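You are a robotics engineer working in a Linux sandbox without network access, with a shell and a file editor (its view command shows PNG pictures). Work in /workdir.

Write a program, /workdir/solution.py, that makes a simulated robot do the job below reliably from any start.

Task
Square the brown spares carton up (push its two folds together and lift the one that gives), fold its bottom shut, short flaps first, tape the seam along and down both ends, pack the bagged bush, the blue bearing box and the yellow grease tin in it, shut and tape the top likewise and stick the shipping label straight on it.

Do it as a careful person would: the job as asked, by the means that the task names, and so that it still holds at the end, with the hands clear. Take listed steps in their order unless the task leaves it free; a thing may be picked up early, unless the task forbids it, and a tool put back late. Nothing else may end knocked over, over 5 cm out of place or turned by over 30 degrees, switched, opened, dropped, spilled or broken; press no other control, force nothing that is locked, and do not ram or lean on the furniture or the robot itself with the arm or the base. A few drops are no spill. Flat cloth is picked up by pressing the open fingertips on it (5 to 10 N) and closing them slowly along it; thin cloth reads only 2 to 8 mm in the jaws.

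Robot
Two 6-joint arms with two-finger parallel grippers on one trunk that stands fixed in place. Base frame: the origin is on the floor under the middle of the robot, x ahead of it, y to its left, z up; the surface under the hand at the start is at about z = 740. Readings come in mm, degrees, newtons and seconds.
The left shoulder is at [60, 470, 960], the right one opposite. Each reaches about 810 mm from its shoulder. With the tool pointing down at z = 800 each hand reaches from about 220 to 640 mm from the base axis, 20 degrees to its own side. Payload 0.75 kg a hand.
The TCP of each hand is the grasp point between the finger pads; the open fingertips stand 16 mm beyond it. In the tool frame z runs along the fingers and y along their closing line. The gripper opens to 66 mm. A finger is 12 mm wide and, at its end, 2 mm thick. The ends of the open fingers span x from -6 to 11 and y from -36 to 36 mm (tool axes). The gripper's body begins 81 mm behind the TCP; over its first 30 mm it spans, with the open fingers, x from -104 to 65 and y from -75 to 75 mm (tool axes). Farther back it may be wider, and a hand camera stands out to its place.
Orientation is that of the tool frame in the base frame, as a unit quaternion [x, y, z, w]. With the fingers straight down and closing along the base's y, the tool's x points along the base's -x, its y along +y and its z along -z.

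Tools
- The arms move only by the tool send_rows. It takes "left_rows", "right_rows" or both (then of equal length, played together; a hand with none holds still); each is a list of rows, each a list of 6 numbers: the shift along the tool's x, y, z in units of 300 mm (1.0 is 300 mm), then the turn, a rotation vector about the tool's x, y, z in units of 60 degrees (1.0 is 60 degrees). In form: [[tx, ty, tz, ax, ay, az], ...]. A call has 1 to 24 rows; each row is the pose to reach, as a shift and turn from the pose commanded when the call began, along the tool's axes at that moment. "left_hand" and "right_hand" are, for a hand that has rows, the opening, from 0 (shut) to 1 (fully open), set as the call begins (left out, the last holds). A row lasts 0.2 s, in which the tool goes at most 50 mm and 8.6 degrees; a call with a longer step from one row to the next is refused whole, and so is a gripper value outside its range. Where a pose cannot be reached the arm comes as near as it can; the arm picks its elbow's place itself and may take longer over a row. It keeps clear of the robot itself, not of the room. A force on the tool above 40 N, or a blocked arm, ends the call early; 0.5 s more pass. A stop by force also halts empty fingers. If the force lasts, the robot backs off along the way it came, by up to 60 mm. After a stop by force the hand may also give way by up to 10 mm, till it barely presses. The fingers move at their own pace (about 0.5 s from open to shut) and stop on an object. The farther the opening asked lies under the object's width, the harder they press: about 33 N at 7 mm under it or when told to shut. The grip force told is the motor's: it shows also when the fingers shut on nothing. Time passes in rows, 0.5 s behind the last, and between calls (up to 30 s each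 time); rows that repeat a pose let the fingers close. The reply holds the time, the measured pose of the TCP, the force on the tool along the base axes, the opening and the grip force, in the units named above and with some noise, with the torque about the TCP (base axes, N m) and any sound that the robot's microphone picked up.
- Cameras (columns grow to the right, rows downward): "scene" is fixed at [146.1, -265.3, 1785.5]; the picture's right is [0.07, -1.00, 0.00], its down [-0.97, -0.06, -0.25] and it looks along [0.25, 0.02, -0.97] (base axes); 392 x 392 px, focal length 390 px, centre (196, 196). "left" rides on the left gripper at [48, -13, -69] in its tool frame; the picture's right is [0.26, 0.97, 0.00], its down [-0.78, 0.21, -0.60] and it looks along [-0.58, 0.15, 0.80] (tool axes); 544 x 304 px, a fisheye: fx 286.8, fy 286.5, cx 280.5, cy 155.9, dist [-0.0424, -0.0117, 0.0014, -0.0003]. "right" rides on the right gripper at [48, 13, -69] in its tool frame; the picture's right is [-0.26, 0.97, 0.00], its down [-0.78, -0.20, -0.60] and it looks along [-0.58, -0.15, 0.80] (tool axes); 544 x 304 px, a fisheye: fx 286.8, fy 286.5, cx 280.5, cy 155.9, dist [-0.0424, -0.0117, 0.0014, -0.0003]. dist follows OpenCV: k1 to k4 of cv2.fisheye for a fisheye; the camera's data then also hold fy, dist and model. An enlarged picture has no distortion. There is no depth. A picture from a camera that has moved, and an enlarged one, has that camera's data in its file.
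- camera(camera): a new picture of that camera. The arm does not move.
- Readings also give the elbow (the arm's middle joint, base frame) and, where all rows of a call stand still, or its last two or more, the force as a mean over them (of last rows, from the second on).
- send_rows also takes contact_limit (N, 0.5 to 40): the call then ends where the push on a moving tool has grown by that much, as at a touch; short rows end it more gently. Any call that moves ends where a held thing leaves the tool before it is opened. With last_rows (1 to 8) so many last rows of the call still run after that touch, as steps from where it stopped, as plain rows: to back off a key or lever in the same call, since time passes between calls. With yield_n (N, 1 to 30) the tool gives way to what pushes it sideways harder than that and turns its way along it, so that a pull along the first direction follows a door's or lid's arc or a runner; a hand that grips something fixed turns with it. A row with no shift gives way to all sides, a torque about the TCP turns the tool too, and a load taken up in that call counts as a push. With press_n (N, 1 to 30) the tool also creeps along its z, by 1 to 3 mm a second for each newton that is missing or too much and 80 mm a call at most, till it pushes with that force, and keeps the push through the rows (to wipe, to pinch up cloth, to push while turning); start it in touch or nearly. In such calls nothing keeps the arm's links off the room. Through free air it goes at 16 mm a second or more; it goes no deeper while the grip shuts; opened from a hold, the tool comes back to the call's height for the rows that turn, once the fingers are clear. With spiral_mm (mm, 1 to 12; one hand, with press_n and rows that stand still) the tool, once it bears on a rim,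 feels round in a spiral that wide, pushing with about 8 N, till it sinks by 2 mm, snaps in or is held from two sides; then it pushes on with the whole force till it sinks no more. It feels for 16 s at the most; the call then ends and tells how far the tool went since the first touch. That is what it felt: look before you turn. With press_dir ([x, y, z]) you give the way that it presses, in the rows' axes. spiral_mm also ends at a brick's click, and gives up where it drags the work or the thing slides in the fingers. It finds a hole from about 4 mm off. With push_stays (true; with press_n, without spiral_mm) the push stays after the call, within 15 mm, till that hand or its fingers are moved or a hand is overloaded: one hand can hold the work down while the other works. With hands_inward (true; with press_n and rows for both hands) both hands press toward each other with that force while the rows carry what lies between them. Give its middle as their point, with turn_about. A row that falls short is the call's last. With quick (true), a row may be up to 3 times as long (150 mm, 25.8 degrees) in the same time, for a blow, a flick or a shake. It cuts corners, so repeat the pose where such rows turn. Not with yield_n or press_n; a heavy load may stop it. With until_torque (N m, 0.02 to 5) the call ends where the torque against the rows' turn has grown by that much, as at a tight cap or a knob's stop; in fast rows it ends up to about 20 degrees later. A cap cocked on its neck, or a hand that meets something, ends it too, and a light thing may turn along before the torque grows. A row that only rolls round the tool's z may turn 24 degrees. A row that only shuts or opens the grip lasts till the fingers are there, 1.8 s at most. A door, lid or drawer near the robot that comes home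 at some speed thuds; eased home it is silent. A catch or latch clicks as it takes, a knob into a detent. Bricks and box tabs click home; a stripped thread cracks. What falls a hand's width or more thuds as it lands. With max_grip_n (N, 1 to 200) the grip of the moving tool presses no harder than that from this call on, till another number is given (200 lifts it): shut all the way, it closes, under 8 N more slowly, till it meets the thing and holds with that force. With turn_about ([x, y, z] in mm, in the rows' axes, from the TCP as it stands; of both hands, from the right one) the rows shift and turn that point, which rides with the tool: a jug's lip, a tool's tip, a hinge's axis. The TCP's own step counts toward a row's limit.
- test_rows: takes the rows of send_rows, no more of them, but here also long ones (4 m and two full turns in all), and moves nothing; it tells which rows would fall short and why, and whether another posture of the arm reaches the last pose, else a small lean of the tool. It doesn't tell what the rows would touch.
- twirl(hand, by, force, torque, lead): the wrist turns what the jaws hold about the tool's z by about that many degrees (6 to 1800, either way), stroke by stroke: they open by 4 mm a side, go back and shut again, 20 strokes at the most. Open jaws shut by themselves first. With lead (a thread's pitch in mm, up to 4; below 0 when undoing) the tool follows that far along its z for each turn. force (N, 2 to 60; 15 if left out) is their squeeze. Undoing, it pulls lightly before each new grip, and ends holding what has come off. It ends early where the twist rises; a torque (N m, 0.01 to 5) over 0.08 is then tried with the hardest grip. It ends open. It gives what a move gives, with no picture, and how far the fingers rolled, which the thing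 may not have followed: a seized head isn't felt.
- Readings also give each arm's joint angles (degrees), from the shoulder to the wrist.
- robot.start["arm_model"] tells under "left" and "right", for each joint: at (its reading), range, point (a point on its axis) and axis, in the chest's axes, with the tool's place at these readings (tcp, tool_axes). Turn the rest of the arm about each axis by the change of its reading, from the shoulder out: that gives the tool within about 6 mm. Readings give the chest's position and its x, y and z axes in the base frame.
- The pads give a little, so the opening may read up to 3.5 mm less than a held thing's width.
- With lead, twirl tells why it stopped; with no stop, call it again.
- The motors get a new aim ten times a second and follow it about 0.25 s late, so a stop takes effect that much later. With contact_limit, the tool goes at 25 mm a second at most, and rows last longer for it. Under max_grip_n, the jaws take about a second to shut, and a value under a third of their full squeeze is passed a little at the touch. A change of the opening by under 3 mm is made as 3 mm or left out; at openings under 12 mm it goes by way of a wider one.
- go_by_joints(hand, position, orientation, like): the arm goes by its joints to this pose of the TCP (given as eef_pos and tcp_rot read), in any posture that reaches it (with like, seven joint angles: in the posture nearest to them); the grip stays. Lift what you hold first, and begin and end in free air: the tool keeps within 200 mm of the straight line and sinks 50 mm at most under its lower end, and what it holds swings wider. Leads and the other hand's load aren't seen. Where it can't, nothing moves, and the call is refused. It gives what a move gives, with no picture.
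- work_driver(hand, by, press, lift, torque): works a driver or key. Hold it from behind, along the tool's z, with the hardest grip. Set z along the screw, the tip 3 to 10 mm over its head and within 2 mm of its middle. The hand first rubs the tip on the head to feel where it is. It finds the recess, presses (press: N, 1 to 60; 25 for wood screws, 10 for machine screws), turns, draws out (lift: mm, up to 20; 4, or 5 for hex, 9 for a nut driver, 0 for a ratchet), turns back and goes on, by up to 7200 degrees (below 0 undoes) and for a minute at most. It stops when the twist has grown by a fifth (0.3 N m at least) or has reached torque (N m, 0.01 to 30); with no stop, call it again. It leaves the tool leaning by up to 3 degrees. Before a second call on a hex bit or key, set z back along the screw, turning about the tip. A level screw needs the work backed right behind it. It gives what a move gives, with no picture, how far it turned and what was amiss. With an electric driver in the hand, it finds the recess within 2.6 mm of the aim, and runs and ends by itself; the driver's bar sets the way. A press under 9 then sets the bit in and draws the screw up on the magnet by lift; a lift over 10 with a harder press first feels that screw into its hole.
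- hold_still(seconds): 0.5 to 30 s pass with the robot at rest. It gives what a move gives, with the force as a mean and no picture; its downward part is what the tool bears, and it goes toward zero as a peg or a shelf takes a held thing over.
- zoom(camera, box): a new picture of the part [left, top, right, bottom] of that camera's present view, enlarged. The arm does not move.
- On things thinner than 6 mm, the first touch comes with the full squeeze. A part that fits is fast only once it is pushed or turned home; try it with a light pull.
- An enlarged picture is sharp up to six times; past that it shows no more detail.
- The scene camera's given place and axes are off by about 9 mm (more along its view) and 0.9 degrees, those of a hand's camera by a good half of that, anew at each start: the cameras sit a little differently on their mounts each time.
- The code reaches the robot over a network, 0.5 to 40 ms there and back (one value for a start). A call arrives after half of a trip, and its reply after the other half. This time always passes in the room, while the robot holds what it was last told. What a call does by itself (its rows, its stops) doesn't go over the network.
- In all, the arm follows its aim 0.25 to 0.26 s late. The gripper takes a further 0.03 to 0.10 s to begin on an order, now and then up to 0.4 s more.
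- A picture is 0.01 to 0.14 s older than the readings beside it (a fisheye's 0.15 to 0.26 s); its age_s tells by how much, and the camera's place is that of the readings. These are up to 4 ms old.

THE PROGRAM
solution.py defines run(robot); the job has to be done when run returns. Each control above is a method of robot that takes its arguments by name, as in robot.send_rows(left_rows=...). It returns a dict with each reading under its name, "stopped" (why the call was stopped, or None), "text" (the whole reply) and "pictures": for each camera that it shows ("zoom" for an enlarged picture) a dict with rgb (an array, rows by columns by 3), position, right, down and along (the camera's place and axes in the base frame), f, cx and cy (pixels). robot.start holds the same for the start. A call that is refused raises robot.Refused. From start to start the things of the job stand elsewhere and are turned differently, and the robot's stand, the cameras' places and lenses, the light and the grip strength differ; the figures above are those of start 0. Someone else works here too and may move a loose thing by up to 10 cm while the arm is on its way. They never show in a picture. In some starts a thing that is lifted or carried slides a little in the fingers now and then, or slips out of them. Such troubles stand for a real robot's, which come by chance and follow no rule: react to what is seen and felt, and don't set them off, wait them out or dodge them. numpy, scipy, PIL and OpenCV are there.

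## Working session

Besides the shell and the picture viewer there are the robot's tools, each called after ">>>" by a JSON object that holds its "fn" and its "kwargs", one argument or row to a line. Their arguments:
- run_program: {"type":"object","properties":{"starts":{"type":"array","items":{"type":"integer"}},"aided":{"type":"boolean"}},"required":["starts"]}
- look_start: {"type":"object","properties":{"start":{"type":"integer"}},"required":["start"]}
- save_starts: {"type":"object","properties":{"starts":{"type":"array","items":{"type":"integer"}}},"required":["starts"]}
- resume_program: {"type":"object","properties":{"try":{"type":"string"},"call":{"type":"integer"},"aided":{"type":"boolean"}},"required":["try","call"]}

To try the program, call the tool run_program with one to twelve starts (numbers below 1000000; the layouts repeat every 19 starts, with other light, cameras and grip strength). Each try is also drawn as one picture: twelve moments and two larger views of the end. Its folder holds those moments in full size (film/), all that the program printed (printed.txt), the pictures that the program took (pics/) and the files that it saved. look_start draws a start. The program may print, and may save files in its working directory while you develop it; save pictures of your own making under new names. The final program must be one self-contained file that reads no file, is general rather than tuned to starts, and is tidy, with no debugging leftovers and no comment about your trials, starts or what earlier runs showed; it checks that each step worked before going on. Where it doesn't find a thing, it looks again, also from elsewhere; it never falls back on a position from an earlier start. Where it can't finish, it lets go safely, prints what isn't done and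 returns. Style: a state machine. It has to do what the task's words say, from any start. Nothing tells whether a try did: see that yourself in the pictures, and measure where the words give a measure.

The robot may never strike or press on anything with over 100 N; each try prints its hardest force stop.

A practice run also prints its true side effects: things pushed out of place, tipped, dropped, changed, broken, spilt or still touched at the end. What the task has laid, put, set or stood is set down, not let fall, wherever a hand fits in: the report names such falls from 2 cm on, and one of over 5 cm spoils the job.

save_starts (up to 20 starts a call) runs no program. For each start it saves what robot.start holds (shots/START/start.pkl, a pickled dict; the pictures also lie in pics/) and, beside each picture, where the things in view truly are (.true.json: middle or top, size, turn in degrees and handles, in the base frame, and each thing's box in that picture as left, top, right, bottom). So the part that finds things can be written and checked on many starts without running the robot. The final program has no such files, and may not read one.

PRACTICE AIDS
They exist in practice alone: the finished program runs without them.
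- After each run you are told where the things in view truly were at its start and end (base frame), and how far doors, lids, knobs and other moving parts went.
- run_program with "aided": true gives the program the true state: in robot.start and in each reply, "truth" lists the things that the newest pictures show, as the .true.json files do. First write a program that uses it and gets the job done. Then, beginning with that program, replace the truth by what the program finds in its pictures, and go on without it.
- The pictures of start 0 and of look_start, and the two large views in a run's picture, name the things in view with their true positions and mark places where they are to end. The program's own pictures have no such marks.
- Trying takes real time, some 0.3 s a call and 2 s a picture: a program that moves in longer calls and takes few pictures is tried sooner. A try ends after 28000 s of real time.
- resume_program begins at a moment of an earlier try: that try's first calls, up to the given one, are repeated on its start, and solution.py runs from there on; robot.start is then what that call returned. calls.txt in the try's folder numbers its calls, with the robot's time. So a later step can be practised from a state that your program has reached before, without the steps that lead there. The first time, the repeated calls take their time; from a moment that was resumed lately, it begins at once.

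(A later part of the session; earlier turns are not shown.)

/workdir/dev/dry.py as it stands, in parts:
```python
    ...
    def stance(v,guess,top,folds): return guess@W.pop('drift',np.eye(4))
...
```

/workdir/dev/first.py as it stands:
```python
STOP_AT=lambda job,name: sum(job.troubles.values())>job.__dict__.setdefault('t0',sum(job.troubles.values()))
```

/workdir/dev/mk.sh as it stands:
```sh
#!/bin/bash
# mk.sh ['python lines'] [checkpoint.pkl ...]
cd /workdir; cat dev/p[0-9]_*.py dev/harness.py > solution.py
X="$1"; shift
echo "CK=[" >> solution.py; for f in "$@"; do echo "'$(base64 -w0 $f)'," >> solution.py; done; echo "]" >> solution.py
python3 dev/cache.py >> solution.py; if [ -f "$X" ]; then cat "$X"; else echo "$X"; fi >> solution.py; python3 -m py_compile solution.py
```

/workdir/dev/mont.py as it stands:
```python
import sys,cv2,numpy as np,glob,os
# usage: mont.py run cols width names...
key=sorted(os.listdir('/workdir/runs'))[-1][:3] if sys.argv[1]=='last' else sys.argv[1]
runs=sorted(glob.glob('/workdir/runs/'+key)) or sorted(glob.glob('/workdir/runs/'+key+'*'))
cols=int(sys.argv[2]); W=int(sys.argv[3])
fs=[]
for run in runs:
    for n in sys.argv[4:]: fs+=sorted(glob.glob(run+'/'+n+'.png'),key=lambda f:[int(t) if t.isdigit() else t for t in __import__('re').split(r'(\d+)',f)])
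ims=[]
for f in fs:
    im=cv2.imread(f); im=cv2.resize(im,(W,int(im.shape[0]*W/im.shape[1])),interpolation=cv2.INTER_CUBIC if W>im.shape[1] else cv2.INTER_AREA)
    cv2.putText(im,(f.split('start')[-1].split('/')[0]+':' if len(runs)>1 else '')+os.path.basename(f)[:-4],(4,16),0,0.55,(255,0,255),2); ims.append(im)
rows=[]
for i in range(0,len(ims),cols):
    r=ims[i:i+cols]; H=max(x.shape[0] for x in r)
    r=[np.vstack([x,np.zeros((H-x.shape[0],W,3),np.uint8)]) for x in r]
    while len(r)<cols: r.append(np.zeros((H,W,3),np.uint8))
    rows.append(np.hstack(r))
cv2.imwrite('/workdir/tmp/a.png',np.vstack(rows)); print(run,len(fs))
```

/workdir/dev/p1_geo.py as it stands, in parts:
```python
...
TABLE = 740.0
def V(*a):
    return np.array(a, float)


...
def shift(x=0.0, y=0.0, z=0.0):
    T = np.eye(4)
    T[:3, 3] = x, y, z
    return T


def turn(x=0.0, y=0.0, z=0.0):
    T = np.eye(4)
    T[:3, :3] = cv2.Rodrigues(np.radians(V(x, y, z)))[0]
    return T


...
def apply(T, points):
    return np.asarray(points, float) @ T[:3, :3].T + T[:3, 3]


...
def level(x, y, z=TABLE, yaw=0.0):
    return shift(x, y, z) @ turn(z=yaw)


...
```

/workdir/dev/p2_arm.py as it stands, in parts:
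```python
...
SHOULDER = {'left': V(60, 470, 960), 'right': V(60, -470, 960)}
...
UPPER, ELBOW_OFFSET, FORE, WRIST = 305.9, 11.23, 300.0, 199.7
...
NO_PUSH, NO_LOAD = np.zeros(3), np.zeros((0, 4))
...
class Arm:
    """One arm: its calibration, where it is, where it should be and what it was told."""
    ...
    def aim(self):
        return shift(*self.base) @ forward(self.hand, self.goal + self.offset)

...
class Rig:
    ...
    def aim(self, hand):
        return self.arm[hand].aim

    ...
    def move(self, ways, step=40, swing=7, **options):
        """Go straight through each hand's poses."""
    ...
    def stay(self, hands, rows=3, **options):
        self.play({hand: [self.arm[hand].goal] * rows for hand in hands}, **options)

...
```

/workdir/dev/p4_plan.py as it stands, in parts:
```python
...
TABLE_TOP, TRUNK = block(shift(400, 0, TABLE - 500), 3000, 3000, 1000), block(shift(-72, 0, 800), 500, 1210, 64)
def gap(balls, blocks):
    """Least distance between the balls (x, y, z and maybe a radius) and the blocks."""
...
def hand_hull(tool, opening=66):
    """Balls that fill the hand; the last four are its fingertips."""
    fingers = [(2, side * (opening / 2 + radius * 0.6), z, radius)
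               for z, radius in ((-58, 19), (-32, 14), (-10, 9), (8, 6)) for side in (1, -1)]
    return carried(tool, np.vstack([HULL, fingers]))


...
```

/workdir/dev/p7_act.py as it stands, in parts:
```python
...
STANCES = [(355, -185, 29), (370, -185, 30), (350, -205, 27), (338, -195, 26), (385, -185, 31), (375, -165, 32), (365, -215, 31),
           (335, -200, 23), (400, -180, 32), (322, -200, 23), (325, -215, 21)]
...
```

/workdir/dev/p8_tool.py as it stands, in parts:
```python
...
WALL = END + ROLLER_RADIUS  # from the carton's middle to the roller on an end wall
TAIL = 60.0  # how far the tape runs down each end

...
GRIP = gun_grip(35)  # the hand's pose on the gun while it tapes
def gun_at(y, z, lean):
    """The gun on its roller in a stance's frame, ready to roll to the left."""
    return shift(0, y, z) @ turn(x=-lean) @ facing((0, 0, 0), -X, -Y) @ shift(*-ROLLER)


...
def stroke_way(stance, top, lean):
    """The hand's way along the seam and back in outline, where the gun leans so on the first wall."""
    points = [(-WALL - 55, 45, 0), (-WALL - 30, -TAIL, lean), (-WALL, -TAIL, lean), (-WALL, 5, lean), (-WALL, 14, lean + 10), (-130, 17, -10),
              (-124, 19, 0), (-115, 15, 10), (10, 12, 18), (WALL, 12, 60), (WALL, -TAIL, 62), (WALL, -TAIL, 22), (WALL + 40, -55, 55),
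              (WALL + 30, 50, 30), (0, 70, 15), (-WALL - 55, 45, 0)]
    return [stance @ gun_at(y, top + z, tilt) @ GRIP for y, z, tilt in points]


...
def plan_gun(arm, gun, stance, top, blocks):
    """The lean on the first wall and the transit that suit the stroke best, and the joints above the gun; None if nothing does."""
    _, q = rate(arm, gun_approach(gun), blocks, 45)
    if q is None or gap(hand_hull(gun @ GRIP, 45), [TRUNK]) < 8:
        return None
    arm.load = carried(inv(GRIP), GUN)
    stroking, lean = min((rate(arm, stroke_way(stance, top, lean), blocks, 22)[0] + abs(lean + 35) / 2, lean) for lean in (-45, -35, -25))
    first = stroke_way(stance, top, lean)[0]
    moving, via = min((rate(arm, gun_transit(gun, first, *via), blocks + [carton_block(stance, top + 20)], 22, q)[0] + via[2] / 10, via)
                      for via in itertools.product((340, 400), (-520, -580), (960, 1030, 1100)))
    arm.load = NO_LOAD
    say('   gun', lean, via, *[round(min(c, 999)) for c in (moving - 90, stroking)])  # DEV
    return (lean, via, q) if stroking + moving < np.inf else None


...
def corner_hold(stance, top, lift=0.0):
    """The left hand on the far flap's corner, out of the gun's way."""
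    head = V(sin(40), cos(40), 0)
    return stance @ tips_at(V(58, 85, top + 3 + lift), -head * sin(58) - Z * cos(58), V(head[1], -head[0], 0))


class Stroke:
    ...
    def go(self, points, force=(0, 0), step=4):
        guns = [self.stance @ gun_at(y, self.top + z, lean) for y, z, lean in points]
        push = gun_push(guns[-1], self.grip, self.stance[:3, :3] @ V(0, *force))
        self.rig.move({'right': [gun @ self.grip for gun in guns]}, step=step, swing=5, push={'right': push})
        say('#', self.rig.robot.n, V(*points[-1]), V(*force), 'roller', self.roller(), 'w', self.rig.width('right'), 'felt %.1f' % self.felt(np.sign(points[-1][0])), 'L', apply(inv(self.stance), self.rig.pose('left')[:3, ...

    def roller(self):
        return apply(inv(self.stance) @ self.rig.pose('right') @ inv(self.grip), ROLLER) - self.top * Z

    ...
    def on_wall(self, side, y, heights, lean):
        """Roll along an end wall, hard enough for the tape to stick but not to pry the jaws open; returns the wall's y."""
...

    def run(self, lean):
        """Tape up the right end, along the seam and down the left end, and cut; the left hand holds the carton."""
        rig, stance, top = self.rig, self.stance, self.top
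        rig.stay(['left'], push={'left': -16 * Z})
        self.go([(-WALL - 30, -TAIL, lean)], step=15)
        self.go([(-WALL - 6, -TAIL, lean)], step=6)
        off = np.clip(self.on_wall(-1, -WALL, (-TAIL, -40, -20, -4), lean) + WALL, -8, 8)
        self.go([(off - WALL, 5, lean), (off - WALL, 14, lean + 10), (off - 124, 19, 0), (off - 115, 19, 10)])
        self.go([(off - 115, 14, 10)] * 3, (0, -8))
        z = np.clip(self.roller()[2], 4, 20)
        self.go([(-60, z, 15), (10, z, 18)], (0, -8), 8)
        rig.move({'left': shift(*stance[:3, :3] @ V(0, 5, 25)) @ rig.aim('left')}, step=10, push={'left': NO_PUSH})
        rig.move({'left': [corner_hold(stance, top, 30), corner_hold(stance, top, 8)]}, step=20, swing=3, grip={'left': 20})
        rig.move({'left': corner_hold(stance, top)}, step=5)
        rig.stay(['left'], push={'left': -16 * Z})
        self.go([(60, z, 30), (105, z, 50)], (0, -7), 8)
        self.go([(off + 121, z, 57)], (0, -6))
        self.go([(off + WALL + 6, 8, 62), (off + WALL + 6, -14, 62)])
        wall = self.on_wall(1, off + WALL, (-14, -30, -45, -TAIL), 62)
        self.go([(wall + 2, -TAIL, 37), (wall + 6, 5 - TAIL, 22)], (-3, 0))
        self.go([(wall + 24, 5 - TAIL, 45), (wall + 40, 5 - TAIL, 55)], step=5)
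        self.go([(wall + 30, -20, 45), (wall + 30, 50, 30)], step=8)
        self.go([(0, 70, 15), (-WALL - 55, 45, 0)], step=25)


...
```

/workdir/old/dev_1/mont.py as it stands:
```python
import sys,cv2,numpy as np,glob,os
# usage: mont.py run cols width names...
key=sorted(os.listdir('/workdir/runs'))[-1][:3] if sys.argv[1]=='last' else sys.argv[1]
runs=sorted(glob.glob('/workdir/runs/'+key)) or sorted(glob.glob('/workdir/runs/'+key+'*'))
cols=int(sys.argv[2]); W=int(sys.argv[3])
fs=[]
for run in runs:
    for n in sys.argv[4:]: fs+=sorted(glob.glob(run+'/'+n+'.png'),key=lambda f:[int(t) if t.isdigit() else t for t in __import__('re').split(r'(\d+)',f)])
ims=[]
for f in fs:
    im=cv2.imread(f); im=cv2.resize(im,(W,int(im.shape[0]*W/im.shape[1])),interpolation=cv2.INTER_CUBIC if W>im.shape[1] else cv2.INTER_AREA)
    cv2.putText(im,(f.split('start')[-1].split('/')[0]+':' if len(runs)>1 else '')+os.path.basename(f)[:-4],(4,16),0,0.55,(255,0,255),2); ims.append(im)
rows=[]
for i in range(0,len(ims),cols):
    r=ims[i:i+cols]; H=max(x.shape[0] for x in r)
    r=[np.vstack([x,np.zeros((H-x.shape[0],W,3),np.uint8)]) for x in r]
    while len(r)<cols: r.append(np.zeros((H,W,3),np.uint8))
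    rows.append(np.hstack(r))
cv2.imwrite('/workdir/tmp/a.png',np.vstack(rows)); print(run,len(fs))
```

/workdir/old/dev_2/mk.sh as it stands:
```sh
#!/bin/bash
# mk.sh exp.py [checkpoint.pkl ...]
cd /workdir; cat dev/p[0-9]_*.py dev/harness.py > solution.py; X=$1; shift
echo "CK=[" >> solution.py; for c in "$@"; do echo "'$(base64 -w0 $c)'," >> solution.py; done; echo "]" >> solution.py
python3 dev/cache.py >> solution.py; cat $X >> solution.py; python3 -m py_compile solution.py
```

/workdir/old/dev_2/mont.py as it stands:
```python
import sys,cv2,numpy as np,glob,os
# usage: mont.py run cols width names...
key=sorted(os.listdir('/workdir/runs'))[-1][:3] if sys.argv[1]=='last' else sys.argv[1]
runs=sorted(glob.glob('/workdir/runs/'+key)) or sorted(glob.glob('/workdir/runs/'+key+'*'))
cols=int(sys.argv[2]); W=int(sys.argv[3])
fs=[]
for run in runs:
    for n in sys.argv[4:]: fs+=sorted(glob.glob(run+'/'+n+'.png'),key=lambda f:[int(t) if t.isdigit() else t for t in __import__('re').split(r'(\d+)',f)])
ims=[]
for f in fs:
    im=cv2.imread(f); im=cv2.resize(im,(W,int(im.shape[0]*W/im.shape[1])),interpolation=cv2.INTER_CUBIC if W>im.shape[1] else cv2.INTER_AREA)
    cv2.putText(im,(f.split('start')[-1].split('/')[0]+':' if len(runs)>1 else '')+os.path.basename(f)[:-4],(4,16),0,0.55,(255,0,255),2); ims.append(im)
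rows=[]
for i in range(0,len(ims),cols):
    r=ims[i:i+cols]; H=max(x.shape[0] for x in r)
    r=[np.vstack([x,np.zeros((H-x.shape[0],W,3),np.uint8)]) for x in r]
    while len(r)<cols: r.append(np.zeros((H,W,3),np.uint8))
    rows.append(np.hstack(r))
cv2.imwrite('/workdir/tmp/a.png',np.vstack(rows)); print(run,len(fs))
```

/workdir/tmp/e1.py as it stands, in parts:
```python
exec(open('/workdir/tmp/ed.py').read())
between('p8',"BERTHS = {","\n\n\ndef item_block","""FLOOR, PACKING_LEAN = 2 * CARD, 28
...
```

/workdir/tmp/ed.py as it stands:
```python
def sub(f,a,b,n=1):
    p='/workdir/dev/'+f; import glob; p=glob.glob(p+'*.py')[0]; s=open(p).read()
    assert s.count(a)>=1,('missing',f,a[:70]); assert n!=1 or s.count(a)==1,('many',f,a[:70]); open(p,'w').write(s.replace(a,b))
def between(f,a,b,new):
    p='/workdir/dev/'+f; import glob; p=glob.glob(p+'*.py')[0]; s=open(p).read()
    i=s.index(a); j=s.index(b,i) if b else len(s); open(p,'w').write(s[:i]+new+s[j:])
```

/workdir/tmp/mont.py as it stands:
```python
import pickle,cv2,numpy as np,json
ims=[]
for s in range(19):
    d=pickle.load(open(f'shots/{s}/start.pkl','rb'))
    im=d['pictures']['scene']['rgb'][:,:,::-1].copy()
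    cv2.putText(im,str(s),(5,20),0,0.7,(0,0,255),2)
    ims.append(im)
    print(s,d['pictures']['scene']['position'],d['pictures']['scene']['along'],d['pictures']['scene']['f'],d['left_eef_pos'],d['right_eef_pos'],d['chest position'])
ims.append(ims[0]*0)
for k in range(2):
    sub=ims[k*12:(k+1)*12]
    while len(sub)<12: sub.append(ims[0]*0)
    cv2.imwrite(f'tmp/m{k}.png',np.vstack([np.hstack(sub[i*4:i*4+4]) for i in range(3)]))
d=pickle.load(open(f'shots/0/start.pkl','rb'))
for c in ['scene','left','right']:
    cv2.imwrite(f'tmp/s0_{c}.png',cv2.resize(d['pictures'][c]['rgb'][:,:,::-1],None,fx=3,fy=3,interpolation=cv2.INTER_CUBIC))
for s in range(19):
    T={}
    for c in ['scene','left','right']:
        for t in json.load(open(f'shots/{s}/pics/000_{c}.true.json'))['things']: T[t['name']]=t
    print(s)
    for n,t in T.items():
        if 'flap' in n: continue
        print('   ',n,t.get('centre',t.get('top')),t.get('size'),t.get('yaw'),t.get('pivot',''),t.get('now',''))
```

>>> {"fn": "run_program", "kwargs": {
  "starts": [1,7,8,10,14],
  "aided": true
}}

```text
start 1: the program ran to its end; ended at 76 s after 41 calls; force stops 0; side effects: none; picture: runs/068_start1/film.png
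truly, at the start (base frame, mm): bagged bush middle [269.0, 177.0, 760.0], turned 1.0 degrees; brown spares carton inside top [365.0, -146.0, 828.0], turned -111.0 degrees; blue bearing box middle [232.0, -16.0, 751.0], turned -180.0 degrees; yellow grease tin middle [282.0, 89.0, 755.0], turned -171.0 degrees; shipping label middle [418.0, 45.0, 815.0], turned -91.0 degrees; brown spares carton left wall middle [419.0, -129.0, 749.0], turned to 2.0 degrees (shut 90.0, open 0.0); brown spares carton front bottom flap middle [319.0, -129.0, 742.0], turned to 0.0 degrees (shut 90.0, open 0.0); brown spares carton left bottom flap middle [335.0, -97.0, 749.0], turned to 0.0 degrees (shut 90.0, open 0.0); brown spares carton back wall middle [347.0, -321.0, 752.0], turned to 178.0 degrees (shut 90.0, open 0.0); brown spares carton left top flap middle [503.0, -161.0, 749.0], turned to 0.0 degrees (shut 90.0, open 0.0); brown spares carton front top flap middle [495.0, -195.0, 742.0], turned to 0.0 degrees (shut 90.0, open 0.0); brown spares carton back bottom flap middle [259.0, -288.0, 752.0], turned to 0.0 degrees (shut 90.0, open 0.0); label feeder middle [444.0, 45.0, 777.0], turned -91.0 degrees; brown spares carton back top flap middle [435.0, -354.0, 752.0], turned to 0.0 degrees (shut 90.0, open 0.0); carton leaflet middle [727.0, -214.0, 873.0], turned -86.0 degrees
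truly, at the end (base frame, mm): bagged bush middle [269.0, 177.0, 760.0], turned 1.0 degrees; brown spares carton inside top [365.0, -146.0, 828.0], turned -111.0 degrees; blue bearing box middle [232.0, -16.0, 751.0], turned -180.0 degrees; yellow grease tin middle [282.0, 89.0, 755.0], turned -171.0 degrees; shipping label middle [418.0, 45.0, 815.0], turned -91.0 degrees; red tape gun middle [436.0, -644.0, 769.0], turned 7.0 degrees; green tote tag middle [270.0, 605.0, 783.0], turned -90.0 degrees; brown spares carton right top flap middle [419.0, -385.0, 745.0], turned to -0.0 degrees (shut 90.0, open 0.0); cross divider middle [435.0, 568.0, 768.0], turned 0.0 degrees; brown spares carton back top flap middle [435.0, -354.0, 752.0], turned to 0.0 degrees (shut 90.0, open 0.0); brown spares carton right wall middle [334.0, -354.0, 745.0], turned to 2.0 degrees (shut 90.0, open 0.0); cross divider middle [435.0, 616.0, 768.0], turned 0.0 degrees; divider stand middle [383.0, 640.0, 753.0], turned -90.0 degrees; cross divider middle [435.0, 664.0, 768.0], turned 0.0 degrees; brown spares carton back wall middle [347.0, -321.0, 752.0], turned to 178.0 degrees (shut 90.0, open 0.0); brown spares carton right bottom flap middle [250.0, -322.0, 745.0], turned to -0.0 degrees (shut 90.0, open 0.0)
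truly, parts that move: brown spares carton left wall turns from 90 (shut) to 0 (open) degrees: 2 at the start, 2 to 2 on the way, 2 at the end; brown spares carton front bottom flap turns from 90 (shut) to 0 (open) degrees: 0 at the start, 0 to 0 on the way, 0 at the end; brown spares carton left bottom flap turns from 90 (shut) to 0 (open) degrees: 0 at the start, 0 to 0 on the way, 0 at the end; brown spares carton back wall turns from 90 (shut) to 0 (open) degrees: 178 at the start, 178 to 178 on the way, 178 at the end; brown spares carton left top flap turns from 90 (shut) to 0 (open) degrees: 0 at the start, 0 to 0 on the way, 0 at the end; brown spares carton front top flap turns from 90 (shut) to 0 (open) degrees: 0 at the start, 0 to 0 on the way, 0 at the end; brown spares carton back bottom flap turns from 90 (shut) to 0 (open) degrees: 0 at the start, 0 to 0 on the way, 0 at the end; brown spares carton back top flap turns from 90 (shut) to 0 (open) degrees: 0 at the start, 0 to 0 on the way, 0 at the end

start 7: the program ran to its end; ended at 83 s after 45 calls; force stops 0; side effects: none; picture: runs/068_start7/film.png
truly, at the start (base frame, mm): brown spares carton middle [420.0, -145.0, 742.0], turned -90.0 degrees; bagged bush middle [479.0, 24.0, 760.0], turned 2.0 degrees; brown spares carton inside top [375.0, -145.0, 828.0], turned -90.0 degrees; blue bearing box middle [333.0, 129.0, 751.0], turned 61.0 degrees; yellow grease tin middle [444.0, 146.0, 755.0], turned 51.0 degrees; shipping label middle [550.0, 80.0, 815.0], turned -90.0 degrees; brown spares carton back bottom flap middle [326.0, -315.0, 752.0], turned to 0.0 degrees (shut 90.0, open 0.0); brown spares carton front bottom flap middle [326.0, -145.0, 742.0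], turned to 0.0 degrees (shut 90.0, open 0.0); brown spares carton back wall middle [420.0, -315.0, 752.0], turned to 178.0 degrees (shut 90.0, open 0.0); brown spares carton left bottom flap middle [330.0, -110.0, 749.0], turned to 0.0 degrees (shut 90.0, open 0.0); brown spares carton left wall middle [420.0, -110.0, 749.0], turned to 2.0 degrees (shut 90.0, open 0.0); brown spares carton back top flap middle [514.0, -315.0, 752.0], turned to 0.0 degrees (shut 90.0, open 0.0); brown spares carton front top flap middle [514.0, -145.0, 742.0], turned to 0.0 degrees (shut 90.0, open 0.0); brown spares carton left top flap middle [510.0, -110.0, 749.0], turned to 0.0 degrees (shut 90.0, open 0.0); label feeder middle [576.0, 80.0, 777.0], turned -90.0 degrees; red tape gun middle [449.0, -566.0, 769.0], turned 10.0 degrees
truly, at the end (base frame, mm): brown spares carton middle [420.0, -145.0, 742.0], turned -90.0 degrees; bagged bush middle [479.0, 24.0, 760.0], turned 2.0 degrees; brown spares carton inside top [375.0, -145.0, 828.0], turned -90.0 degrees; blue bearing box middle [334.0, 130.0, 751.0], turned 62.0 degrees; yellow grease tin middle [444.0, 146.0, 755.0], turned 51.0 degrees; shipping label middle [550.0, 80.0, 815.0], turned -90.0 degrees; red tape gun middle [449.0, -564.0, 769.0], turned 10.0 degrees; brown spares carton right wall middle [420.0, -350.0, 745.0], turned to 2.0 degrees (shut 90.0, open 0.0); brown spares carton right bottom flap middle [330.0, -350.0, 745.0], turned to -0.0 degrees (shut 90.0, open 0.0); brown spares carton right top flap middle [510.0, -350.0, 745.0], turned to -0.0 degrees (shut 90.0, open 0.0); brown spares carton back wall middle [420.0, -315.0, 752.0], turned to 178.0 degrees (shut 90.0, open 0.0); brown spares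 carton back bottom flap middle [326.0, -315.0, 752.0], turned to 0.0 degrees (shut 90.0, open 0.0); brown spares carton back top flap middle [514.0, -315.0, 752.0], turned to 0.0 degrees (shut 90.0, open 0.0); green tote tag middle [320.0, 655.0, 783.0], turned -90.0 degrees; cross divider middle [485.0, 618.0, 768.0], turned 0.0 degrees; cross divider middle [485.0, 666.0, 768.0], turned 0.0 degrees
truly, parts that move: brown spares carton back bottom flap turns from 90 (shut) to 0 (open) degrees: 0 at the start, 0 to 0 on the way, 0 at the end; brown spares carton front bottom flap turns from 90 (shut) to 0 (open) degrees: 0 at the start, 0 to 0 on the way, 0 at the end; brown spares carton back wall turns from 90 (shut) to 0 (open) degrees: 178 at the start, 178 to 178 on the way, 178 at the end; brown spares carton left bottom flap turns from 90 (shut) to 0 (open) degrees: 0 at the start, 0 to 0 on the way, 0 at the end; brown spares carton left wall turns from 90 (shut) to 0 (open) degrees: 2 at the start, 2 to 2 on the way, 2 at the end; brown spares carton back top flap turns from 90 (shut) to 0 (open) degrees: 0 at the start, 0 to 0 on the way, 0 at the end; brown spares carton front top flap turns from 90 (shut) to 0 (open) degrees: 0 at the start, 0 to 0 on the way, 0 at the end; brown spares carton left top flap turns from 90 (shut) to 0 (open) degrees: 0 at the start, 0 to 0 on the way, 0 at the end

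start 8: the program ran to its end; ended at 78 s after 43 calls; force stops 0; side effects: none; picture: runs/068_start8/film.png
truly, at the start (base frame, mm): brown spares carton middle [355.0, -274.0, 742.0], turned -77.0 degrees; bagged bush middle [329.0, 3.0, 760.0], turned -66.0 degrees; brown spares carton inside top [311.0, -284.0, 828.0], turned -77.0 degrees; blue bearing box middle [396.0, -95.0, 751.0], turned 105.0 degrees; yellow grease tin middle [284.0, 150.0, 755.0], turned -85.0 degrees; shipping label middle [486.0, 5.0, 815.0], turned -97.0 degrees; brown spares carton back wall middle [392.0, -440.0, 752.0], turned to 178.0 degrees (shut 90.0, open 0.0); brown spares carton back bottom flap middle [300.0, -460.0, 752.0], turned to 0.0 degrees (shut 90.0, open 0.0); brown spares carton back top flap middle [483.0, -419.0, 752.0], turned to 0.0 degrees (shut 90.0, open 0.0); brown spares carton left wall middle [347.0, -240.0, 749.0], turned to 2.0 degrees (shut 90.0, open 0.0); brown spares carton front bottom flap middle [263.0, -294.0, 742.0], turned to 0.0 degrees (shut 90.0, open 0.0); brown spares carton front top flap middle [446.0, -253.0, 742.0], turned to 0.0 degrees (shut 90.0, open 0.0); brown spares carton left bottom flap middle [259.0, -259.0, 749.0], turned to 0.0 degrees (shut 90.0, open 0.0); brown spares carton left top flap middle [435.0, -220.0, 749.0], turned to 0.0 degrees (shut 90.0, open 0.0); label feeder middle [512.0, 1.0, 777.0], turned -97.0 degrees; red tape gun middle [445.0, -677.0, 769.0], turned 24.0 degrees
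truly, at the end (base frame, mm): brown spares carton middle [355.0, -274.0, 742.0], turned -77.0 degrees; bagged bush middle [329.0, 3.0, 760.0], turned -66.0 degrees; brown spares carton inside top [311.0, -284.0, 828.0], turned -77.0 degrees; blue bearing box middle [396.0, -95.0, 751.0], turned 105.0 degrees; yellow grease tin middle [284.0, 150.0, 755.0], turned -85.0 degrees; shipping label middle [486.0, 5.0, 815.0], turned -97.0 degrees; red tape gun middle [450.0, -683.0, 769.0], turned 26.0 degrees; brown spares carton right wall middle [400.0, -474.0, 745.0], turned to 2.0 degrees (shut 90.0, open 0.0); green tote tag middle [270.0, 555.0, 783.0], turned -90.0 degrees; brown spares carton right top flap middle [487.0, -454.0, 745.0], turned to -0.0 degrees (shut 90.0, open 0.0); brown spares carton back wall middle [392.0, -440.0, 752.0], turned to 178.0 degrees (shut 90.0, open 0.0); brown spares carton back bottom flap middle [300.0, -460.0, 752.0], turned to 0.0 degrees (shut 90.0, open 0.0); brown spares carton back top flap middle [483.0, -419.0, 752.0], turned to 0.0 degrees (shut 90.0, open 0.0); cross divider middle [435.0, 518.0, 768.0], turned 0.0 degrees; cross divider middle [435.0, 566.0, 768.0], turned 0.0 degrees; divider stand middle [383.0, 590.0, 753.0], turned -90.0 degrees
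truly, parts that move: brown spares carton back wall turns from 90 (shut) to 0 (open) degrees: 178 at the start, 178 to 178 on the way, 178 at the end; brown spares carton back bottom flap turns from 90 (shut) to 0 (open) degrees: 0 at the start, 0 to 0 on the way, 0 at the end; brown spares carton back top flap turns from 90 (shut) to 0 (open) degrees: 0 at the start, 0 to 0 on the way, 0 at the end; brown spares carton left wall turns from 90 (shut) to 0 (open) degrees: 2 at the start, 2 to 2 on the way, 2 at the end; brown spares carton front bottom flap turns from 90 (shut) to 0 (open) degrees: 0 at the start, 0 to 0 on the way, 0 at the end; brown spares carton front top flap turns from 90 (shut) to 0 (open) degrees: 0 at the start, 0 to 0 on the way, 0 at the end; brown spares carton left bottom flap turns from 90 (shut) to 0 (open) degrees: 0 at the start, 0 to 0 on the way, 0 at the end; brown spares carton left top flap turns from 90 (shut) to 0 (open) degrees: 0 at the start, 0 to 0 on the way, 0 at the end

start 10: the program ran to its end; ended at 60 s after 40 calls; force stops 0; side effects: spares gun is still touched; picture: runs/068_start10/film.png
truly, at the start (base frame, mm): brown spares carton middle [470.0, -245.0, 742.0], turned -90.0 degrees; bagged bush middle [431.0, 41.0, 760.0], turned -36.0 degrees; brown spares carton inside top [425.0, -245.0, 828.0], turned -90.0 degrees; blue bearing box middle [551.0, 107.0, 751.0], turned -136.0 degrees; yellow grease tin middle [454.0, 125.0, 755.0], turned -27.0 degrees; shipping label middle [600.0, -20.0, 815.0], turned -90.0 degrees; brown spares carton front bottom flap middle [376.0, -245.0, 742.0], turned to 0.0 degrees (shut 90.0, open 0.0); brown spares carton left bottom flap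 middle [380.0, -210.0, 749.0], turned to 0.0 degrees (shut 90.0, open 0.0); brown spares carton back bottom flap middle [376.0, -415.0, 752.0], turned to 0.0 degrees (shut 90.0, open 0.0); brown spares carton left wall middle [470.0, -210.0, 749.0], turned to 2.0 degrees (shut 90.0, open 0.0); brown spares carton back wall middle [470.0, -415.0, 752.0], turned to 178.0 degrees (shut 90.0, open 0.0); brown spares carton left top flap middle [560.0, -210.0, 749.0], turned to 0.0 degrees (shut 90.0, open 0.0); brown spares carton front top flap middle [564.0, -245.0, 742.0], turned to 0.0 degrees (shut 90.0, open 0.0); brown spares carton back top flap middle [564.0, -415.0, 752.0], turned to 0.0 degrees (shut 90.0, open 0.0); label feeder middle [626.0, -20.0, 777.0], turned -90.0 degrees
truly, at the end (base frame, mm): bagged bush middle [431.0, 41.0, 760.0], turned -36.0 degrees; brown spares carton inside top [425.0, -245.0, 828.0], turned -90.0 degrees; blue bearing box middle [551.0, 107.0, 751.0], turned -136.0 degrees; yellow grease tin middle [454.0, 125.0, 755.0], turned -27.0 degrees; shipping label middle [600.0, -20.0, 815.0], turned -90.0 degrees; red tape gun middle [281.0, 89.0, 869.0], turned -49.0 degrees; green tote tag middle [370.0, 555.0, 783.0], turned -90.0 degrees; brown spares carton left bottom flap middle [380.0, -210.0, 749.0], turned to 0.0 degrees (shut 90.0, open 0.0); cross divider middle [535.0, 518.0, 768.0], turned 0.0 degrees; divider stand middle [483.0, 590.0, 753.0], turned -90.0 degrees; cross divider middle [535.0, 566.0, 768.0], turned 0.0 degrees; label feeder middle [626.0, -20.0, 777.0], turned -90.0 degrees; brown spares carton front bottom flap middle [376.0, -245.0, 742.0], turned to 0.0 degrees (shut 90.0, open 0.0); cross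 divider middle [535.0, 614.0, 768.0], turned 0.0 degrees; brown spares carton left wall middle [470.0, -210.0, 749.0], turned to 2.0 degrees (shut 90.0, open 0.0)
truly, parts that move: brown spares carton front bottom flap turns from 90 (shut) to 0 (open) degrees: 0 at the start, 0 to 0 on the way, 0 at the end; brown spares carton left bottom flap turns from 90 (shut) to 0 (open) degrees: 0 at the start, 0 to 0 on the way, 0 at the end; brown spares carton back bottom flap turns from 90 (shut) to 0 (open) degrees: 0 at the start, 0 to 0 on the way, 0 at the end; brown spares carton left wall turns from 90 (shut) to 0 (open) degrees: 2 at the start, 2 to 2 on the way, 2 at the end; brown spares carton back wall turns from 90 (shut) to 0 (open) degrees: 178 at the start, 178 to 178 on the way, 178 at the end; brown spares carton left top flap turns from 90 (shut) to 0 (open) degrees: 0 at the start, 0 to 0 on the way, 0 at the end; brown spares carton front top flap turns from 90 (shut) to 0 (open) degrees: 0 at the start, 0 to 0 on the way, 0 at the end; brown spares carton back top flap turns from 90 (shut) to 0 (open) degrees: 0 at the start, 0 to 0 on the way, 0 at the end

start 14: the program ran to its end; ended at 79 s after 43 calls; force stops 0; side effects: none; picture: runs/068_start14/film.png
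truly, at the start (base frame, mm): brown spares carton middle [402.0, -238.0, 742.0], turned -99.0 degrees; bagged bush middle [594.0, -177.0, 760.0], turned 57.0 degrees; brown spares carton inside top [358.0, -231.0, 828.0], turned -99.0 degrees; blue bearing box middle [340.0, -8.0, 751.0], turned 168.0 degrees; yellow grease tin middle [468.0, 214.0, 755.0], turned 127.0 degrees; shipping label middle [540.0, 14.0, 815.0], turned -103.0 degrees; brown spares carton left wall middle [407.0, -203.0, 749.0], turned to 2.0 degrees (shut 90.0, open 0.0); brown spares carton back wall middle [376.0, -406.0, 752.0], turned to 178.0 degrees (shut 90.0, open 0.0); brown spares carton front top flap middle [495.0, -252.0, 742.0], turned to 0.0 degrees (shut 90.0, open 0.0); brown spares carton left top flap middle [496.0, -217.0, 749.0], turned to 0.0 degrees (shut 90.0, open 0.0); brown spares carton back top flap middle [469.0, -420.0, 752.0], turned to 0.0 degrees (shut 90.0, open 0.0); brown spares carton front bottom flap middle [309.0, -224.0, 742.0], turned to 0.0 degrees (shut 90.0, open 0.0); brown spares carton left bottom flap middle [318.0, -190.0, 749.0], turned to 0.0 degrees (shut 90.0, open 0.0); brown spares carton back bottom flap middle [283.0, -392.0, 752.0], turned to 0.0 degrees (shut 90.0, open 0.0); label feeder middle [565.0, 8.0, 777.0], turned -103.0 degrees; carton leaflet middle [787.0, -298.0, 873.0], turned -92.0 degrees
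truly, at the end (base frame, mm): brown spares carton middle [402.0, -238.0, 742.0], turned -99.0 degrees; bagged bush middle [594.0, -177.0, 760.0], turned 57.0 degrees; brown spares carton inside top [358.0, -231.0, 828.0], turned -99.0 degrees; blue bearing box middle [340.0, -8.0, 751.0], turned 168.0 degrees; yellow grease tin middle [468.0, 214.0, 755.0], turned 127.0 degrees; shipping label middle [540.0, 14.0, 815.0], turned -103.0 degrees; red tape gun middle [474.0, -628.0, 769.0], turned 18.0 degrees; brown spares carton right top flap middle [459.0, -454.0, 745.0], turned to -0.0 degrees (shut 90.0, open 0.0); brown spares carton right wall middle [371.0, -441.0, 745.0], turned to 2.0 degrees (shut 90.0, open 0.0); brown spares carton back top flap middle [469.0, -420.0, 752.0], turned to 0.0 degrees (shut 90.0, open 0.0); brown spares carton back wall middle [376.0, -406.0, 752.0], turned to 178.0 degrees (shut 90.0, open 0.0); green tote tag middle [320.0, 605.0, 783.0], turned -90.0 degrees; brown spares carton back bottom flap middle [283.0, -392.0, 752.0], turned to 0.0 degrees (shut 90.0, open 0.0); cross divider middle [485.0, 568.0, 768.0], turned 0.0 degrees; cross divider middle [485.0, 616.0, 768.0], turned 0.0 degrees; divider stand middle [433.0, 640.0, 753.0], turned -90.0 degrees
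truly, parts that move: brown spares carton left wall turns from 90 (shut) to 0 (open) degrees: 2 at the start, 2 to 2 on the way, 2 at the end; brown spares carton back wall turns from 90 (shut) to 0 (open) degrees: 178 at the start, 178 to 178 on the way, 178 at the end; brown spares carton front top flap turns from 90 (shut) to 0 (open) degrees: 0 at the start, 0 to 0 on the way, 0 at the end; brown spares carton left top flap turns from 90 (shut) to 0 (open) degrees: 0 at the start, 0 to 0 on the way, 0 at the end; brown spares carton back top flap turns from 90 (shut) to 0 (open) degrees: 0 at the start, 0 to 0 on the way, 0 at the end; brown spares carton front bottom flap turns from 90 (shut) to 0 (open) degrees: 0 at the start, 0 to 0 on the way, 0 at the end; brown spares carton left bottom flap turns from 90 (shut) to 0 (open) degrees: 0 at the start, 0 to 0 on the way, 0 at the end; brown spares carton back bottom flap turns from 90 (shut) to 0 (open) degrees: 0 at the start, 0 to 0 on the way, 0 at the end
```

```bash
cd /workdir; for s in 1 7 8 10 14; do echo "-- $s"; grep -E "^(r |T |TROUBLE|w |  STOP)" runs/068_start$s/log.txt | cut -c1-170; done
```

```text
-- 1
r 557 (50, 56) down err -0.5 up err 0.2 F [-0.4 -4.6 -3.5] [-0.1  2.1 -5.9] w 22.0
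r 569 (54, 50) down err -0.6 up err 0.2 F [-0.4 -5.6 -3.3] [-0.9  2.7 -6.5] w 22.0
r 579 (57, 44) down err -0.7 up err 3.6 F [-0.6 -5.7 -3.8] [ 0.5 14.1 -8.8] w 22.0
w 22.0
-- 7
r 557 (50, 56) down err -0.4 up err 0.4 F [-0.2 -4.1 -4.2] [-0.3  4.5 -5.1] w 21.9
r 569 (54, 50) down err -0.3 up err 0.4 F [-0.4 -6.2 -3.4] [ 0.5  2.8 -5.4] w 21.9
r 579 (57, 44) down err -0.5 up err 0.4 F [ 0.2 -5.1 -3.6] [ 0.1  3.  -6.3] w 21.9
r 587 (60, 38) down err -0.6 up err 4.2 F [-0.6 -6.4 -3.9] [ 0.6 19.5 -8.9] w 21.9
w 21.9
-- 8
r 557 (50, 56) down err -0.4 up err 0.6 F [-0.1 -4.5 -3.5] [ 0.1  2.8 -6. ] w 21.8
r 569 (54, 50) down err -0.6 up err 0.1 F [-1.  -5.4 -4.4] [ 1.   6.1 -3.9] w 21.8
r 579 (57, 44) down err -0.7 up err 3.4 F [-0.9 -5.4 -2.9] [ 0.8 16.7 -8.9] w 21.8
w 21.8
-- 10
r 557 (50, 56) down err -0.6 up err 0.5 F [-0.9 -5.1 -4.1] [-0.2  4.2 -5.9] w 21.8
r 569 (54, 50) down err -0.7 up err 0.2 F [-0.2 -4.6 -3.7] [ 1.1  5.5 -5.1] w 21.8
r 579 (57, 44) down err -0.8 up err 0.1 F [-0.2 -6.5 -3.4] [ 0.5  0.7 -4.8] w 21.8
  STOP #38 stopped in row 3 (right hand): the arm was blocked; the commanded pose is now the measured one
T (60, 38) stopped in row 3 (right hand): the arm was blocked; the commanded pose is now the measured one [ 88.1  59.3  39.  -72.6  87.1  46.1]
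  STOP #40 stopped in row 4 (right hand): the arm was blocked (hand on the robot's body); the commanded pose is now the measured one
TROUBLE stopped in row 4 (right hand): the arm was blocked (hand on the robot's body); the commanded pose is now the measured one 21.8
-- 14
r 557 (50, 56) down err -0.3 up err 1.3 F [-0.6 -5.2 -3. ] [ 0.1  1.4 -6.1] w 21.9
r 569 (54, 50) down err -0.5 up err 0.5 F [ 0.3 -5.1 -3.3] [ 0.   0.5 -5.7] w 21.9
r 579 (57, 44) down err -0.5 up err 4.1 F [-0.5 -5.5 -3.6] [ 0.2 13.1 -9. ] w 21.9
w 21.9
```

```bash
cd /workdir; cat > tmp/a2.py <<'E'
exec(open('/workdir/dev/lib.py').read())
arm=Arm('right')
def rad(S,top,y,z,l):
    T=S@gun_at(y,top+z,l)@GRIP
    return norm((T[:3,3]-T[:3,2]*WRIST-SHOULDER['right'])[:2]), gap(hand_hull(T,22),[TRUNK])
for x,y,yaw in STANCES+[(380,-182,26)]:
    S=level(x,y,TABLE,yaw)
    print((x,y,yaw),*['%d/%d'%rad(S,109,*p) for p in ((WALL+6,-14,62),(WALL,-60,62),(WALL+6,-14,58),(WALL,-55,58),(WALL+24,-55,45))], '| yaw-4', *['%d/%d'%rad(S@turn(z=-4),109,*p) for p in ((WALL+6,-14,58),(WALL,-55,58))])
E
python3 tmp/a2.py
```

```text
(355, -185, 29) 546/68 540/22 535/82 530/41 509/86 | yaw-4 556/82 550/41
(370, -185, 30) 540/68 535/22 529/82 524/41 504/86 | yaw-4 551/82 545/41
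(350, -205, 27) 537/68 531/22 526/82 520/41 500/86 | yaw-4 546/82 541/41
(338, -195, 26) 552/68 547/22 541/82 536/41 515/86 | yaw-4 561/82 555/41
(385, -185, 31) 534/68 529/22 524/82 518/41 499/86 | yaw-4 546/82 541/41
(375, -165, 32) 548/68 543/22 538/82 533/41 514/86 | yaw-4 560/82 555/41
(365, -215, 31) 505/68 499/22 494/82 489/41 469/86 | yaw-4 515/82 510/41
(335, -200, 23) 562/68 557/22 551/82 546/41 525/86 | yaw-4 570/82 565/41
(400, -180, 32) 533/68 528/22 523/82 518/41 499/86 | yaw-4 546/82 541/41
(322, -200, 23) 563/68 557/22 552/82 546/41 525/86 | yaw-4 570/82 565/41
(325, -215, 21) 557/68 552/22 546/82 540/41 519/86 | yaw-4 564/82 559/41
(380, -182, 26) 565/68 560/22 554/82 549/41 529/86 | yaw-4 575/83 570/42
```

```bash
cd /workdir; cat > tmp/e.py <<'E'
exec(open('/workdir/tmp/ed.py').read())
sub('p8',"TAIL = 60.0  # how far the tape runs down each end","TAIL = 57.0  # how far the tape runs down each end\nLAST_LEAN = 59.0  # the gun's lean on the last wall; with less, its blade meets the wall before its roller\nGUN_REACH = 566.0  # with the wrist farther out, the shoulder cannot lift the gun")
sub('p8',"""(-124, 19, 0), (-115, 15, 10), (10, 12, 18), (WALL, 12, 60), (WALL, -TAIL, 62), (WALL, -TAIL, 22), (WALL + 40, -55, 55),
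              (WALL + 30, 50, 30), (0, 70, 15), (-WALL - 55, 45, 0)]""","""(-124, 19, 0), (-115, 15, 10), (10, 12, 18), (121, 12, 22), (WALL + 6, 8, LAST_LEAN), (WALL + 6, -TAIL, LAST_LEAN),
              (WALL, -TAIL, 22), (WALL + 24, -TAIL, 45), (WALL + 30, 50, 30), (0, 70, 15), (-WALL - 55, 45, 0)]""")
sub('p8',"""    if q is None or gap(hand_hull(gun @ GRIP, 45), [TRUNK]) < 8:
        return None""","""    wrists = V(*[apply(T, -WRIST * Z) - SHOULDER['right'] - arm.base for T in stroke_way(stance, top, -35)])
    if q is None or gap(hand_hull(gun @ GRIP, 45), [TRUNK]) < 8 or norm(wrists[:, :2], axis=1).max() > GUN_REACH:
        return None""")
between('p8',"        self.go([(off - 115, 14, 10)] * 3, (0, -8))","        self.go([(0, 70, 15), (-WALL - 55, 45, 0)], step=25)","""        self.go([(off - 115, 14, 10)] * 3, (0, -9))
        self.on_top((off - 112, 10), (-75, 14), (-30, 17), (10, 18))
        rig.move({'left': shift(*stance[:3, :3] @ V(0, 5, 25)) @ rig.aim('left')}, step=10, push={'left': NO_PUSH})
        rig.move({'left': [corner_hold(stance, top, 30), corner_hold(stance, top, 8)]}, step=20, swing=3, grip={'left': 20})
        rig.move({'left': corner_hold(stance, top)}, step=5)
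        rig.stay(['left'], push={'left': -16 * Z})
        self.on_top((50, 20), (90, 22), (off + 121, 22))
        self.go([(off + 123, self.roller()[2] + 4, 26)])
        self.go([(off + WALL, 12, 45), (off + WALL + 6, 8, LAST_LEAN), (off + WALL + 6, -14, LAST_LEAN)])
        wall = self.on_wall(1, off + WALL, (-14, -30, -45, -TAIL), LAST_LEAN)
        self.go([(wall + 2, -TAIL, 37), (wall + 6, 5 - TAIL, 22)], (-3, 0))
        self.go([(wall + 24, 5 - TAIL, 45)], step=5)
        self.go([(wall + 30, -20, 45), (wall + 30, 50, 30)], step=8)
""")
sub('p8',"    def run(self, lean):",'''    def on_top(self, *points):
        """Roll along the top to each y and lean, always at the height at which the roller bears."""
        for y, lean in points:
            self.go([(y, np.clip(self.roller()[2], 0, 22), lean)], (0, -9), 8)

    def run(self, lean):''')
E
python3 tmp/e.py; cat tmp/ed.py; grep -n "0, 70, 15" dev/p8_tool.py; dev/mk.sh dev/first.py runs/065_start14/ck_383_tape.pkl
```

```text
def sub(f,a,b,n=1):
    p='/workdir/dev/'+f; import glob; p=glob.glob(p+'*.py')[0]; s=open(p).read()
    assert s.count(a)>=1,('missing',f,a[:70]); assert n!=1 or s.count(a)==1,('many',f,a[:70]); open(p,'w').write(s.replace(a,b))
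def between(f,a,b,new):
    p='/workdir/dev/'+f; import glob; p=glob.glob(p+'*.py')[0]; s=open(p).read()
    i=s.index(a); j=s.index(b,i) if b else len(s); open(p,'w').write(s[:i]+new+s[j:])
42:              (WALL, -TAIL, 22), (WALL + 24, -TAIL, 45), (WALL + 30, 50, 30), (0, 70, 15), (-WALL - 55, 45, 0)]
189:        self.go([(0, 70, 15), (-WALL - 55, 45, 0)], step=25)
```

>>> {"fn": "resume_program", "kwargs": {
  "try": "065_start14",
  "call": 383,
  "aided": true
}}

```text
start 14: the program ran to its end; ended at 835 s after 109 calls; force stops 0; side effects: none; picture: runs/069_start14/film.png
truly, at the start (base frame, mm): brown spares carton middle [402.0, -238.0, 742.0], turned -99.0 degrees; bagged bush middle [594.0, -177.0, 760.0], turned 57.0 degrees; brown spares carton inside top [358.0, -231.0, 828.0], turned -99.0 degrees; blue bearing box middle [340.0, -8.0, 751.0], turned 168.0 degrees; yellow grease tin middle [468.0, 214.0, 755.0], turned 127.0 degrees; shipping label middle [540.0, 14.0, 815.0], turned -103.0 degrees; brown spares carton left wall middle [407.0, -203.0, 749.0], turned to 2.0 degrees (shut 90.0, open 0.0); brown spares carton back wall middle [376.0, -406.0, 752.0], turned to 178.0 degrees (shut 90.0, open 0.0); brown spares carton front top flap middle [495.0, -252.0, 742.0], turned to 0.0 degrees (shut 90.0, open 0.0); brown spares carton left top flap middle [496.0, -217.0, 749.0], turned to 0.0 degrees (shut 90.0, open 0.0); brown spares carton back top flap middle [469.0, -420.0, 752.0], turned to 0.0 degrees (shut 90.0, open 0.0); brown spares carton front bottom flap middle [309.0, -224.0, 742.0], turned to 0.0 degrees (shut 90.0, open 0.0); brown spares carton left bottom flap middle [318.0, -190.0, 749.0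], turned to 0.0 degrees (shut 90.0, open 0.0); brown spares carton back bottom flap middle [283.0, -392.0, 752.0], turned to 0.0 degrees (shut 90.0, open 0.0); label feeder middle [565.0, 8.0, 777.0], turned -103.0 degrees; carton leaflet middle [787.0, -298.0, 873.0], turned -92.0 degrees
truly, at the end (base frame, mm): brown spares carton middle [461.0, -138.0, 792.0], turned -64.0 degrees; shipping label middle [345.0, -202.0, 846.0], turned -155.0 degrees; red tape gun middle [467.0, -624.0, 769.0], turned 19.0 degrees
truly, parts that move: brown spares carton left wall turns from 90 (shut) to 0 (open) degrees: 2 at the start, 2 to 87.8 on the way, 87.7 at the end; brown spares carton back wall turns from 90 (shut) to 0 (open) degrees: 178 at the start, 92.2 to 178 on the way, 92.3 at the end; brown spares carton front top flap turns from 90 (shut) to 0 (open) degrees: 0 at the start, 0 to 90.3 on the way, 90.2 at the end; brown spares carton left top flap turns from 90 (shut) to 0 (open) degrees: 0 at the start, 0 to 172 on the way, 90 at the end; brown spares carton back top flap turns from 90 (shut) to 0 (open) degrees: 0 at the start, 0 to 90.3 on the way, 89.8 at the end; brown spares carton front bottom flap turns from 90 (shut) to 0 (open) degrees: 0 at the start, 0 to 90.1 on the way, 90 at the end; brown spares carton left bottom flap turns from 90 (shut) to 0 (open) degrees: 0 at the start, 0 to 89.8 on the way, 89.7 at the end; brown spares carton back bottom flap turns from 90 (shut) to 0 (open) degrees: 0 at the start, 0 to 90.1 on the way, 90 at the end
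Done.
```

```bash
cd /workdir; grep -vE "^CHOSE|STANCE \[|TRUTH" runs/069_start14/log.txt | cut -c1-150; python3 dev/mont.py 069 3 420 'seam*' 'wall*' label label_l end
```

```text
resumed tape 383 3.5
== tape #383 t 0
   gun in hand: roller [-4.  -5.9 -3. ]
   INHAND mid [ 5.9  5.5 -6.5] handle [  6.7   2.6 -10.7] roller~ [ 4.7  9.9 -0.3] w 21.9 32.5
# 388 [-165.7  -57.   -35. ] [0. 0.] roller [  -0.2 -166.9  -56.2] w 21.9 felt -0.3 L [  8.  96. 122.]
# 389 [-141.7  -57.   -35. ] [0. 0.] roller [   0.4 -142.1  -56.2] w 21.9 felt 0.1 L [  8.  96. 121.]
# 390 [-135.7  -57.   -35. ] [5. 0.] roller [  -1.  -133.3  -55.4] w 21.9 felt 3.5 L [  8.  96. 121.]
# 391 [-135.7  -57.   -35. ] [7.2 0. ] roller [  -0.3 -132.1  -54.3] w 21.9 felt 4.8 L [  8.  96. 122.]
# 392 [-135.7  -57.   -35. ] [8. 0.] roller [  -0.7 -131.4  -54.6] w 21.9 felt 5.7 L [  8.  96. 122.]
# 393 [-135.7  -40.   -35. ] [8. 0.] roller [  -3.7 -130.2  -40.4] w 21.9 felt 5.7 L [  8.  96. 122.]
# 394 [-135.7  -20.   -35. ] [8. 0.] roller [  -1.8 -129.7  -18.6] w 21.9 felt 5.9 L [  8.  96. 122.]
# 395 [-135.7   -4.   -35. ] [8. 0.] roller [  -1.4 -130.2   -3.2] w 21.9 felt 6.0 L [  8.  96. 122.]
# 397 [-116.1   19.    10. ] [0. 0.] roller [   2.3 -114.9   22.9] w 21.9 felt -0.0 L [  9.  97. 122.]
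# 398 [-116.1   14.    10. ] [ 0. -9.] roller [  -5.5 -118.3    8.9] w 21.9 felt 0.8 L [  9.  97. 122.]
# 399 [-113.1    8.9   10. ] [ 0. -9.] roller [  -8.4 -123.9    0.6] w 21.9 felt 2.2 L [  9.  97. 122.]
# 400 [-75.    0.6  14. ] [ 0. -9.] roller [ -13.  -118.    -9.9] w 22.2 felt 7.8 L [  9.  97. 122.]
# 401 [-30.   0.  17.] [ 0. -9.] roller [  0.3 -44.9   4.6] w 24.3 felt 5.3 L [  9.  97. 122.]
# 402 [10.   4.6 18. ] [ 0. -9.] roller [-2.2 -1.2  4.8] w 24.0 felt -4.2 L [  9.  97. 122.]
# 407 [50.  5. 20.] [ 0. -9.] roller [-2.1 38.8  3.4] w 24.0 felt -4.2 L [ 70.  95. 120.]
# 408 [90.   3.4 22. ] [ 0. -9.] roller [-1.1 81.   3.1] w 24.0 felt -4.0 L [ 69.  95. 120.]
# 409 [119.9   3.1  22. ] [ 0. -9.] roller [ -0.5 110.5   3.2] w 24.0 felt -4.4 L [ 69.  95. 120.]
# 410 [121.9   7.2  26. ] [0. 0.] roller [  0.6 121.2   9.9] w 21.6 felt -0.4 L [ 69.  95. 120.]
# 412 [140.6 -14.   59. ] [0. 0.] roller [ -2.4 145.3  -6.4] w 21.9 felt -0.2 L [ 69.  96. 120.]
# 413 [134.6 -14.   59. ] [-5.  0.] roller [ -4.3 143.3 -16.9] w 22.2 felt 5.1 L [ 69.  96. 120.]
# 414 [134.6 -30.   59. ] [-5.  0.] roller [ -4.6 141.1 -25.3] w 22.2 felt 4.8 L [ 69.  96. 120.]
# 415 [134.6 -30.   59. ] [-5.7  0. ] roller [ -4.3 141.3 -26.6] w 22.5 felt 4.7 L [ 69.  96. 120.]
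# 416 [134.6 -45.   59. ] [-5.7  0. ] roller [ -4.3 140.1 -41.5] w 22.5 felt 4.7 L [ 69.  96. 120.]
# 417 [134.6 -57.   59. ] [-5.7  0. ] roller [ -4.3 140.1 -53.6] w 22.5 felt 4.9 L [ 69.  96. 120.]
# 419 [154.4 -52.   22. ] [-3.  0.] roller [  1.1 148.3 -49.3] w 22.8 felt 0.6 L [ 69.  96. 120.]
# 420 [172.4 -52.   45. ] [0. 0.] roller [ -1.7 172.6 -49.1] w 22.2 felt -0.5 L [ 69.  96. 120.]
# 421 [178.4  50.   30. ] [0. 0.] roller [  0.4 179.4  48.7] w 22.2 felt -0.2 L [ 69.  96. 120.]
# 422 [-190.7   45.     0. ] [0. 0.] roller [   0.4 -193.8   45.8] w 21.9 felt 0.0 L [ 69.  96. 120.]
== return_gun #422 t 734
#427 down r p [ 435 -651  759] e [-2.6  1.5  0.6] F [-3  2  5] w 21.9 q [-40  30 122  76  30  54]
== check_tape #430 t 757
   stance err [-3.8 -1.8  0. ]
TAPE [100. 100. 100.]
== restore_gun #440 t 768
   GUN [ 497. -601.] 19 err [-2.5  2.2 -0.2]
== take_label #443 t 771
   stance err [-3.8 -1.7  0. ]
== stick_label #457 t 793
   LABEL true [16.6  1.3 85. ] -3 39 [899.0, 969.0]
== check_label #487 t 829
   stance err [-3.5 -1.8  0.1]
LABEL [-46.7  -3.9   0.    0.    0.   88.4]
   LABEL true [-42.   -4.8  -3. ] -1 0 [845.0, 848.0]
END t 835 calls 492 [] {'make_room': 1}
/workdir/runs/069_start14 6
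```

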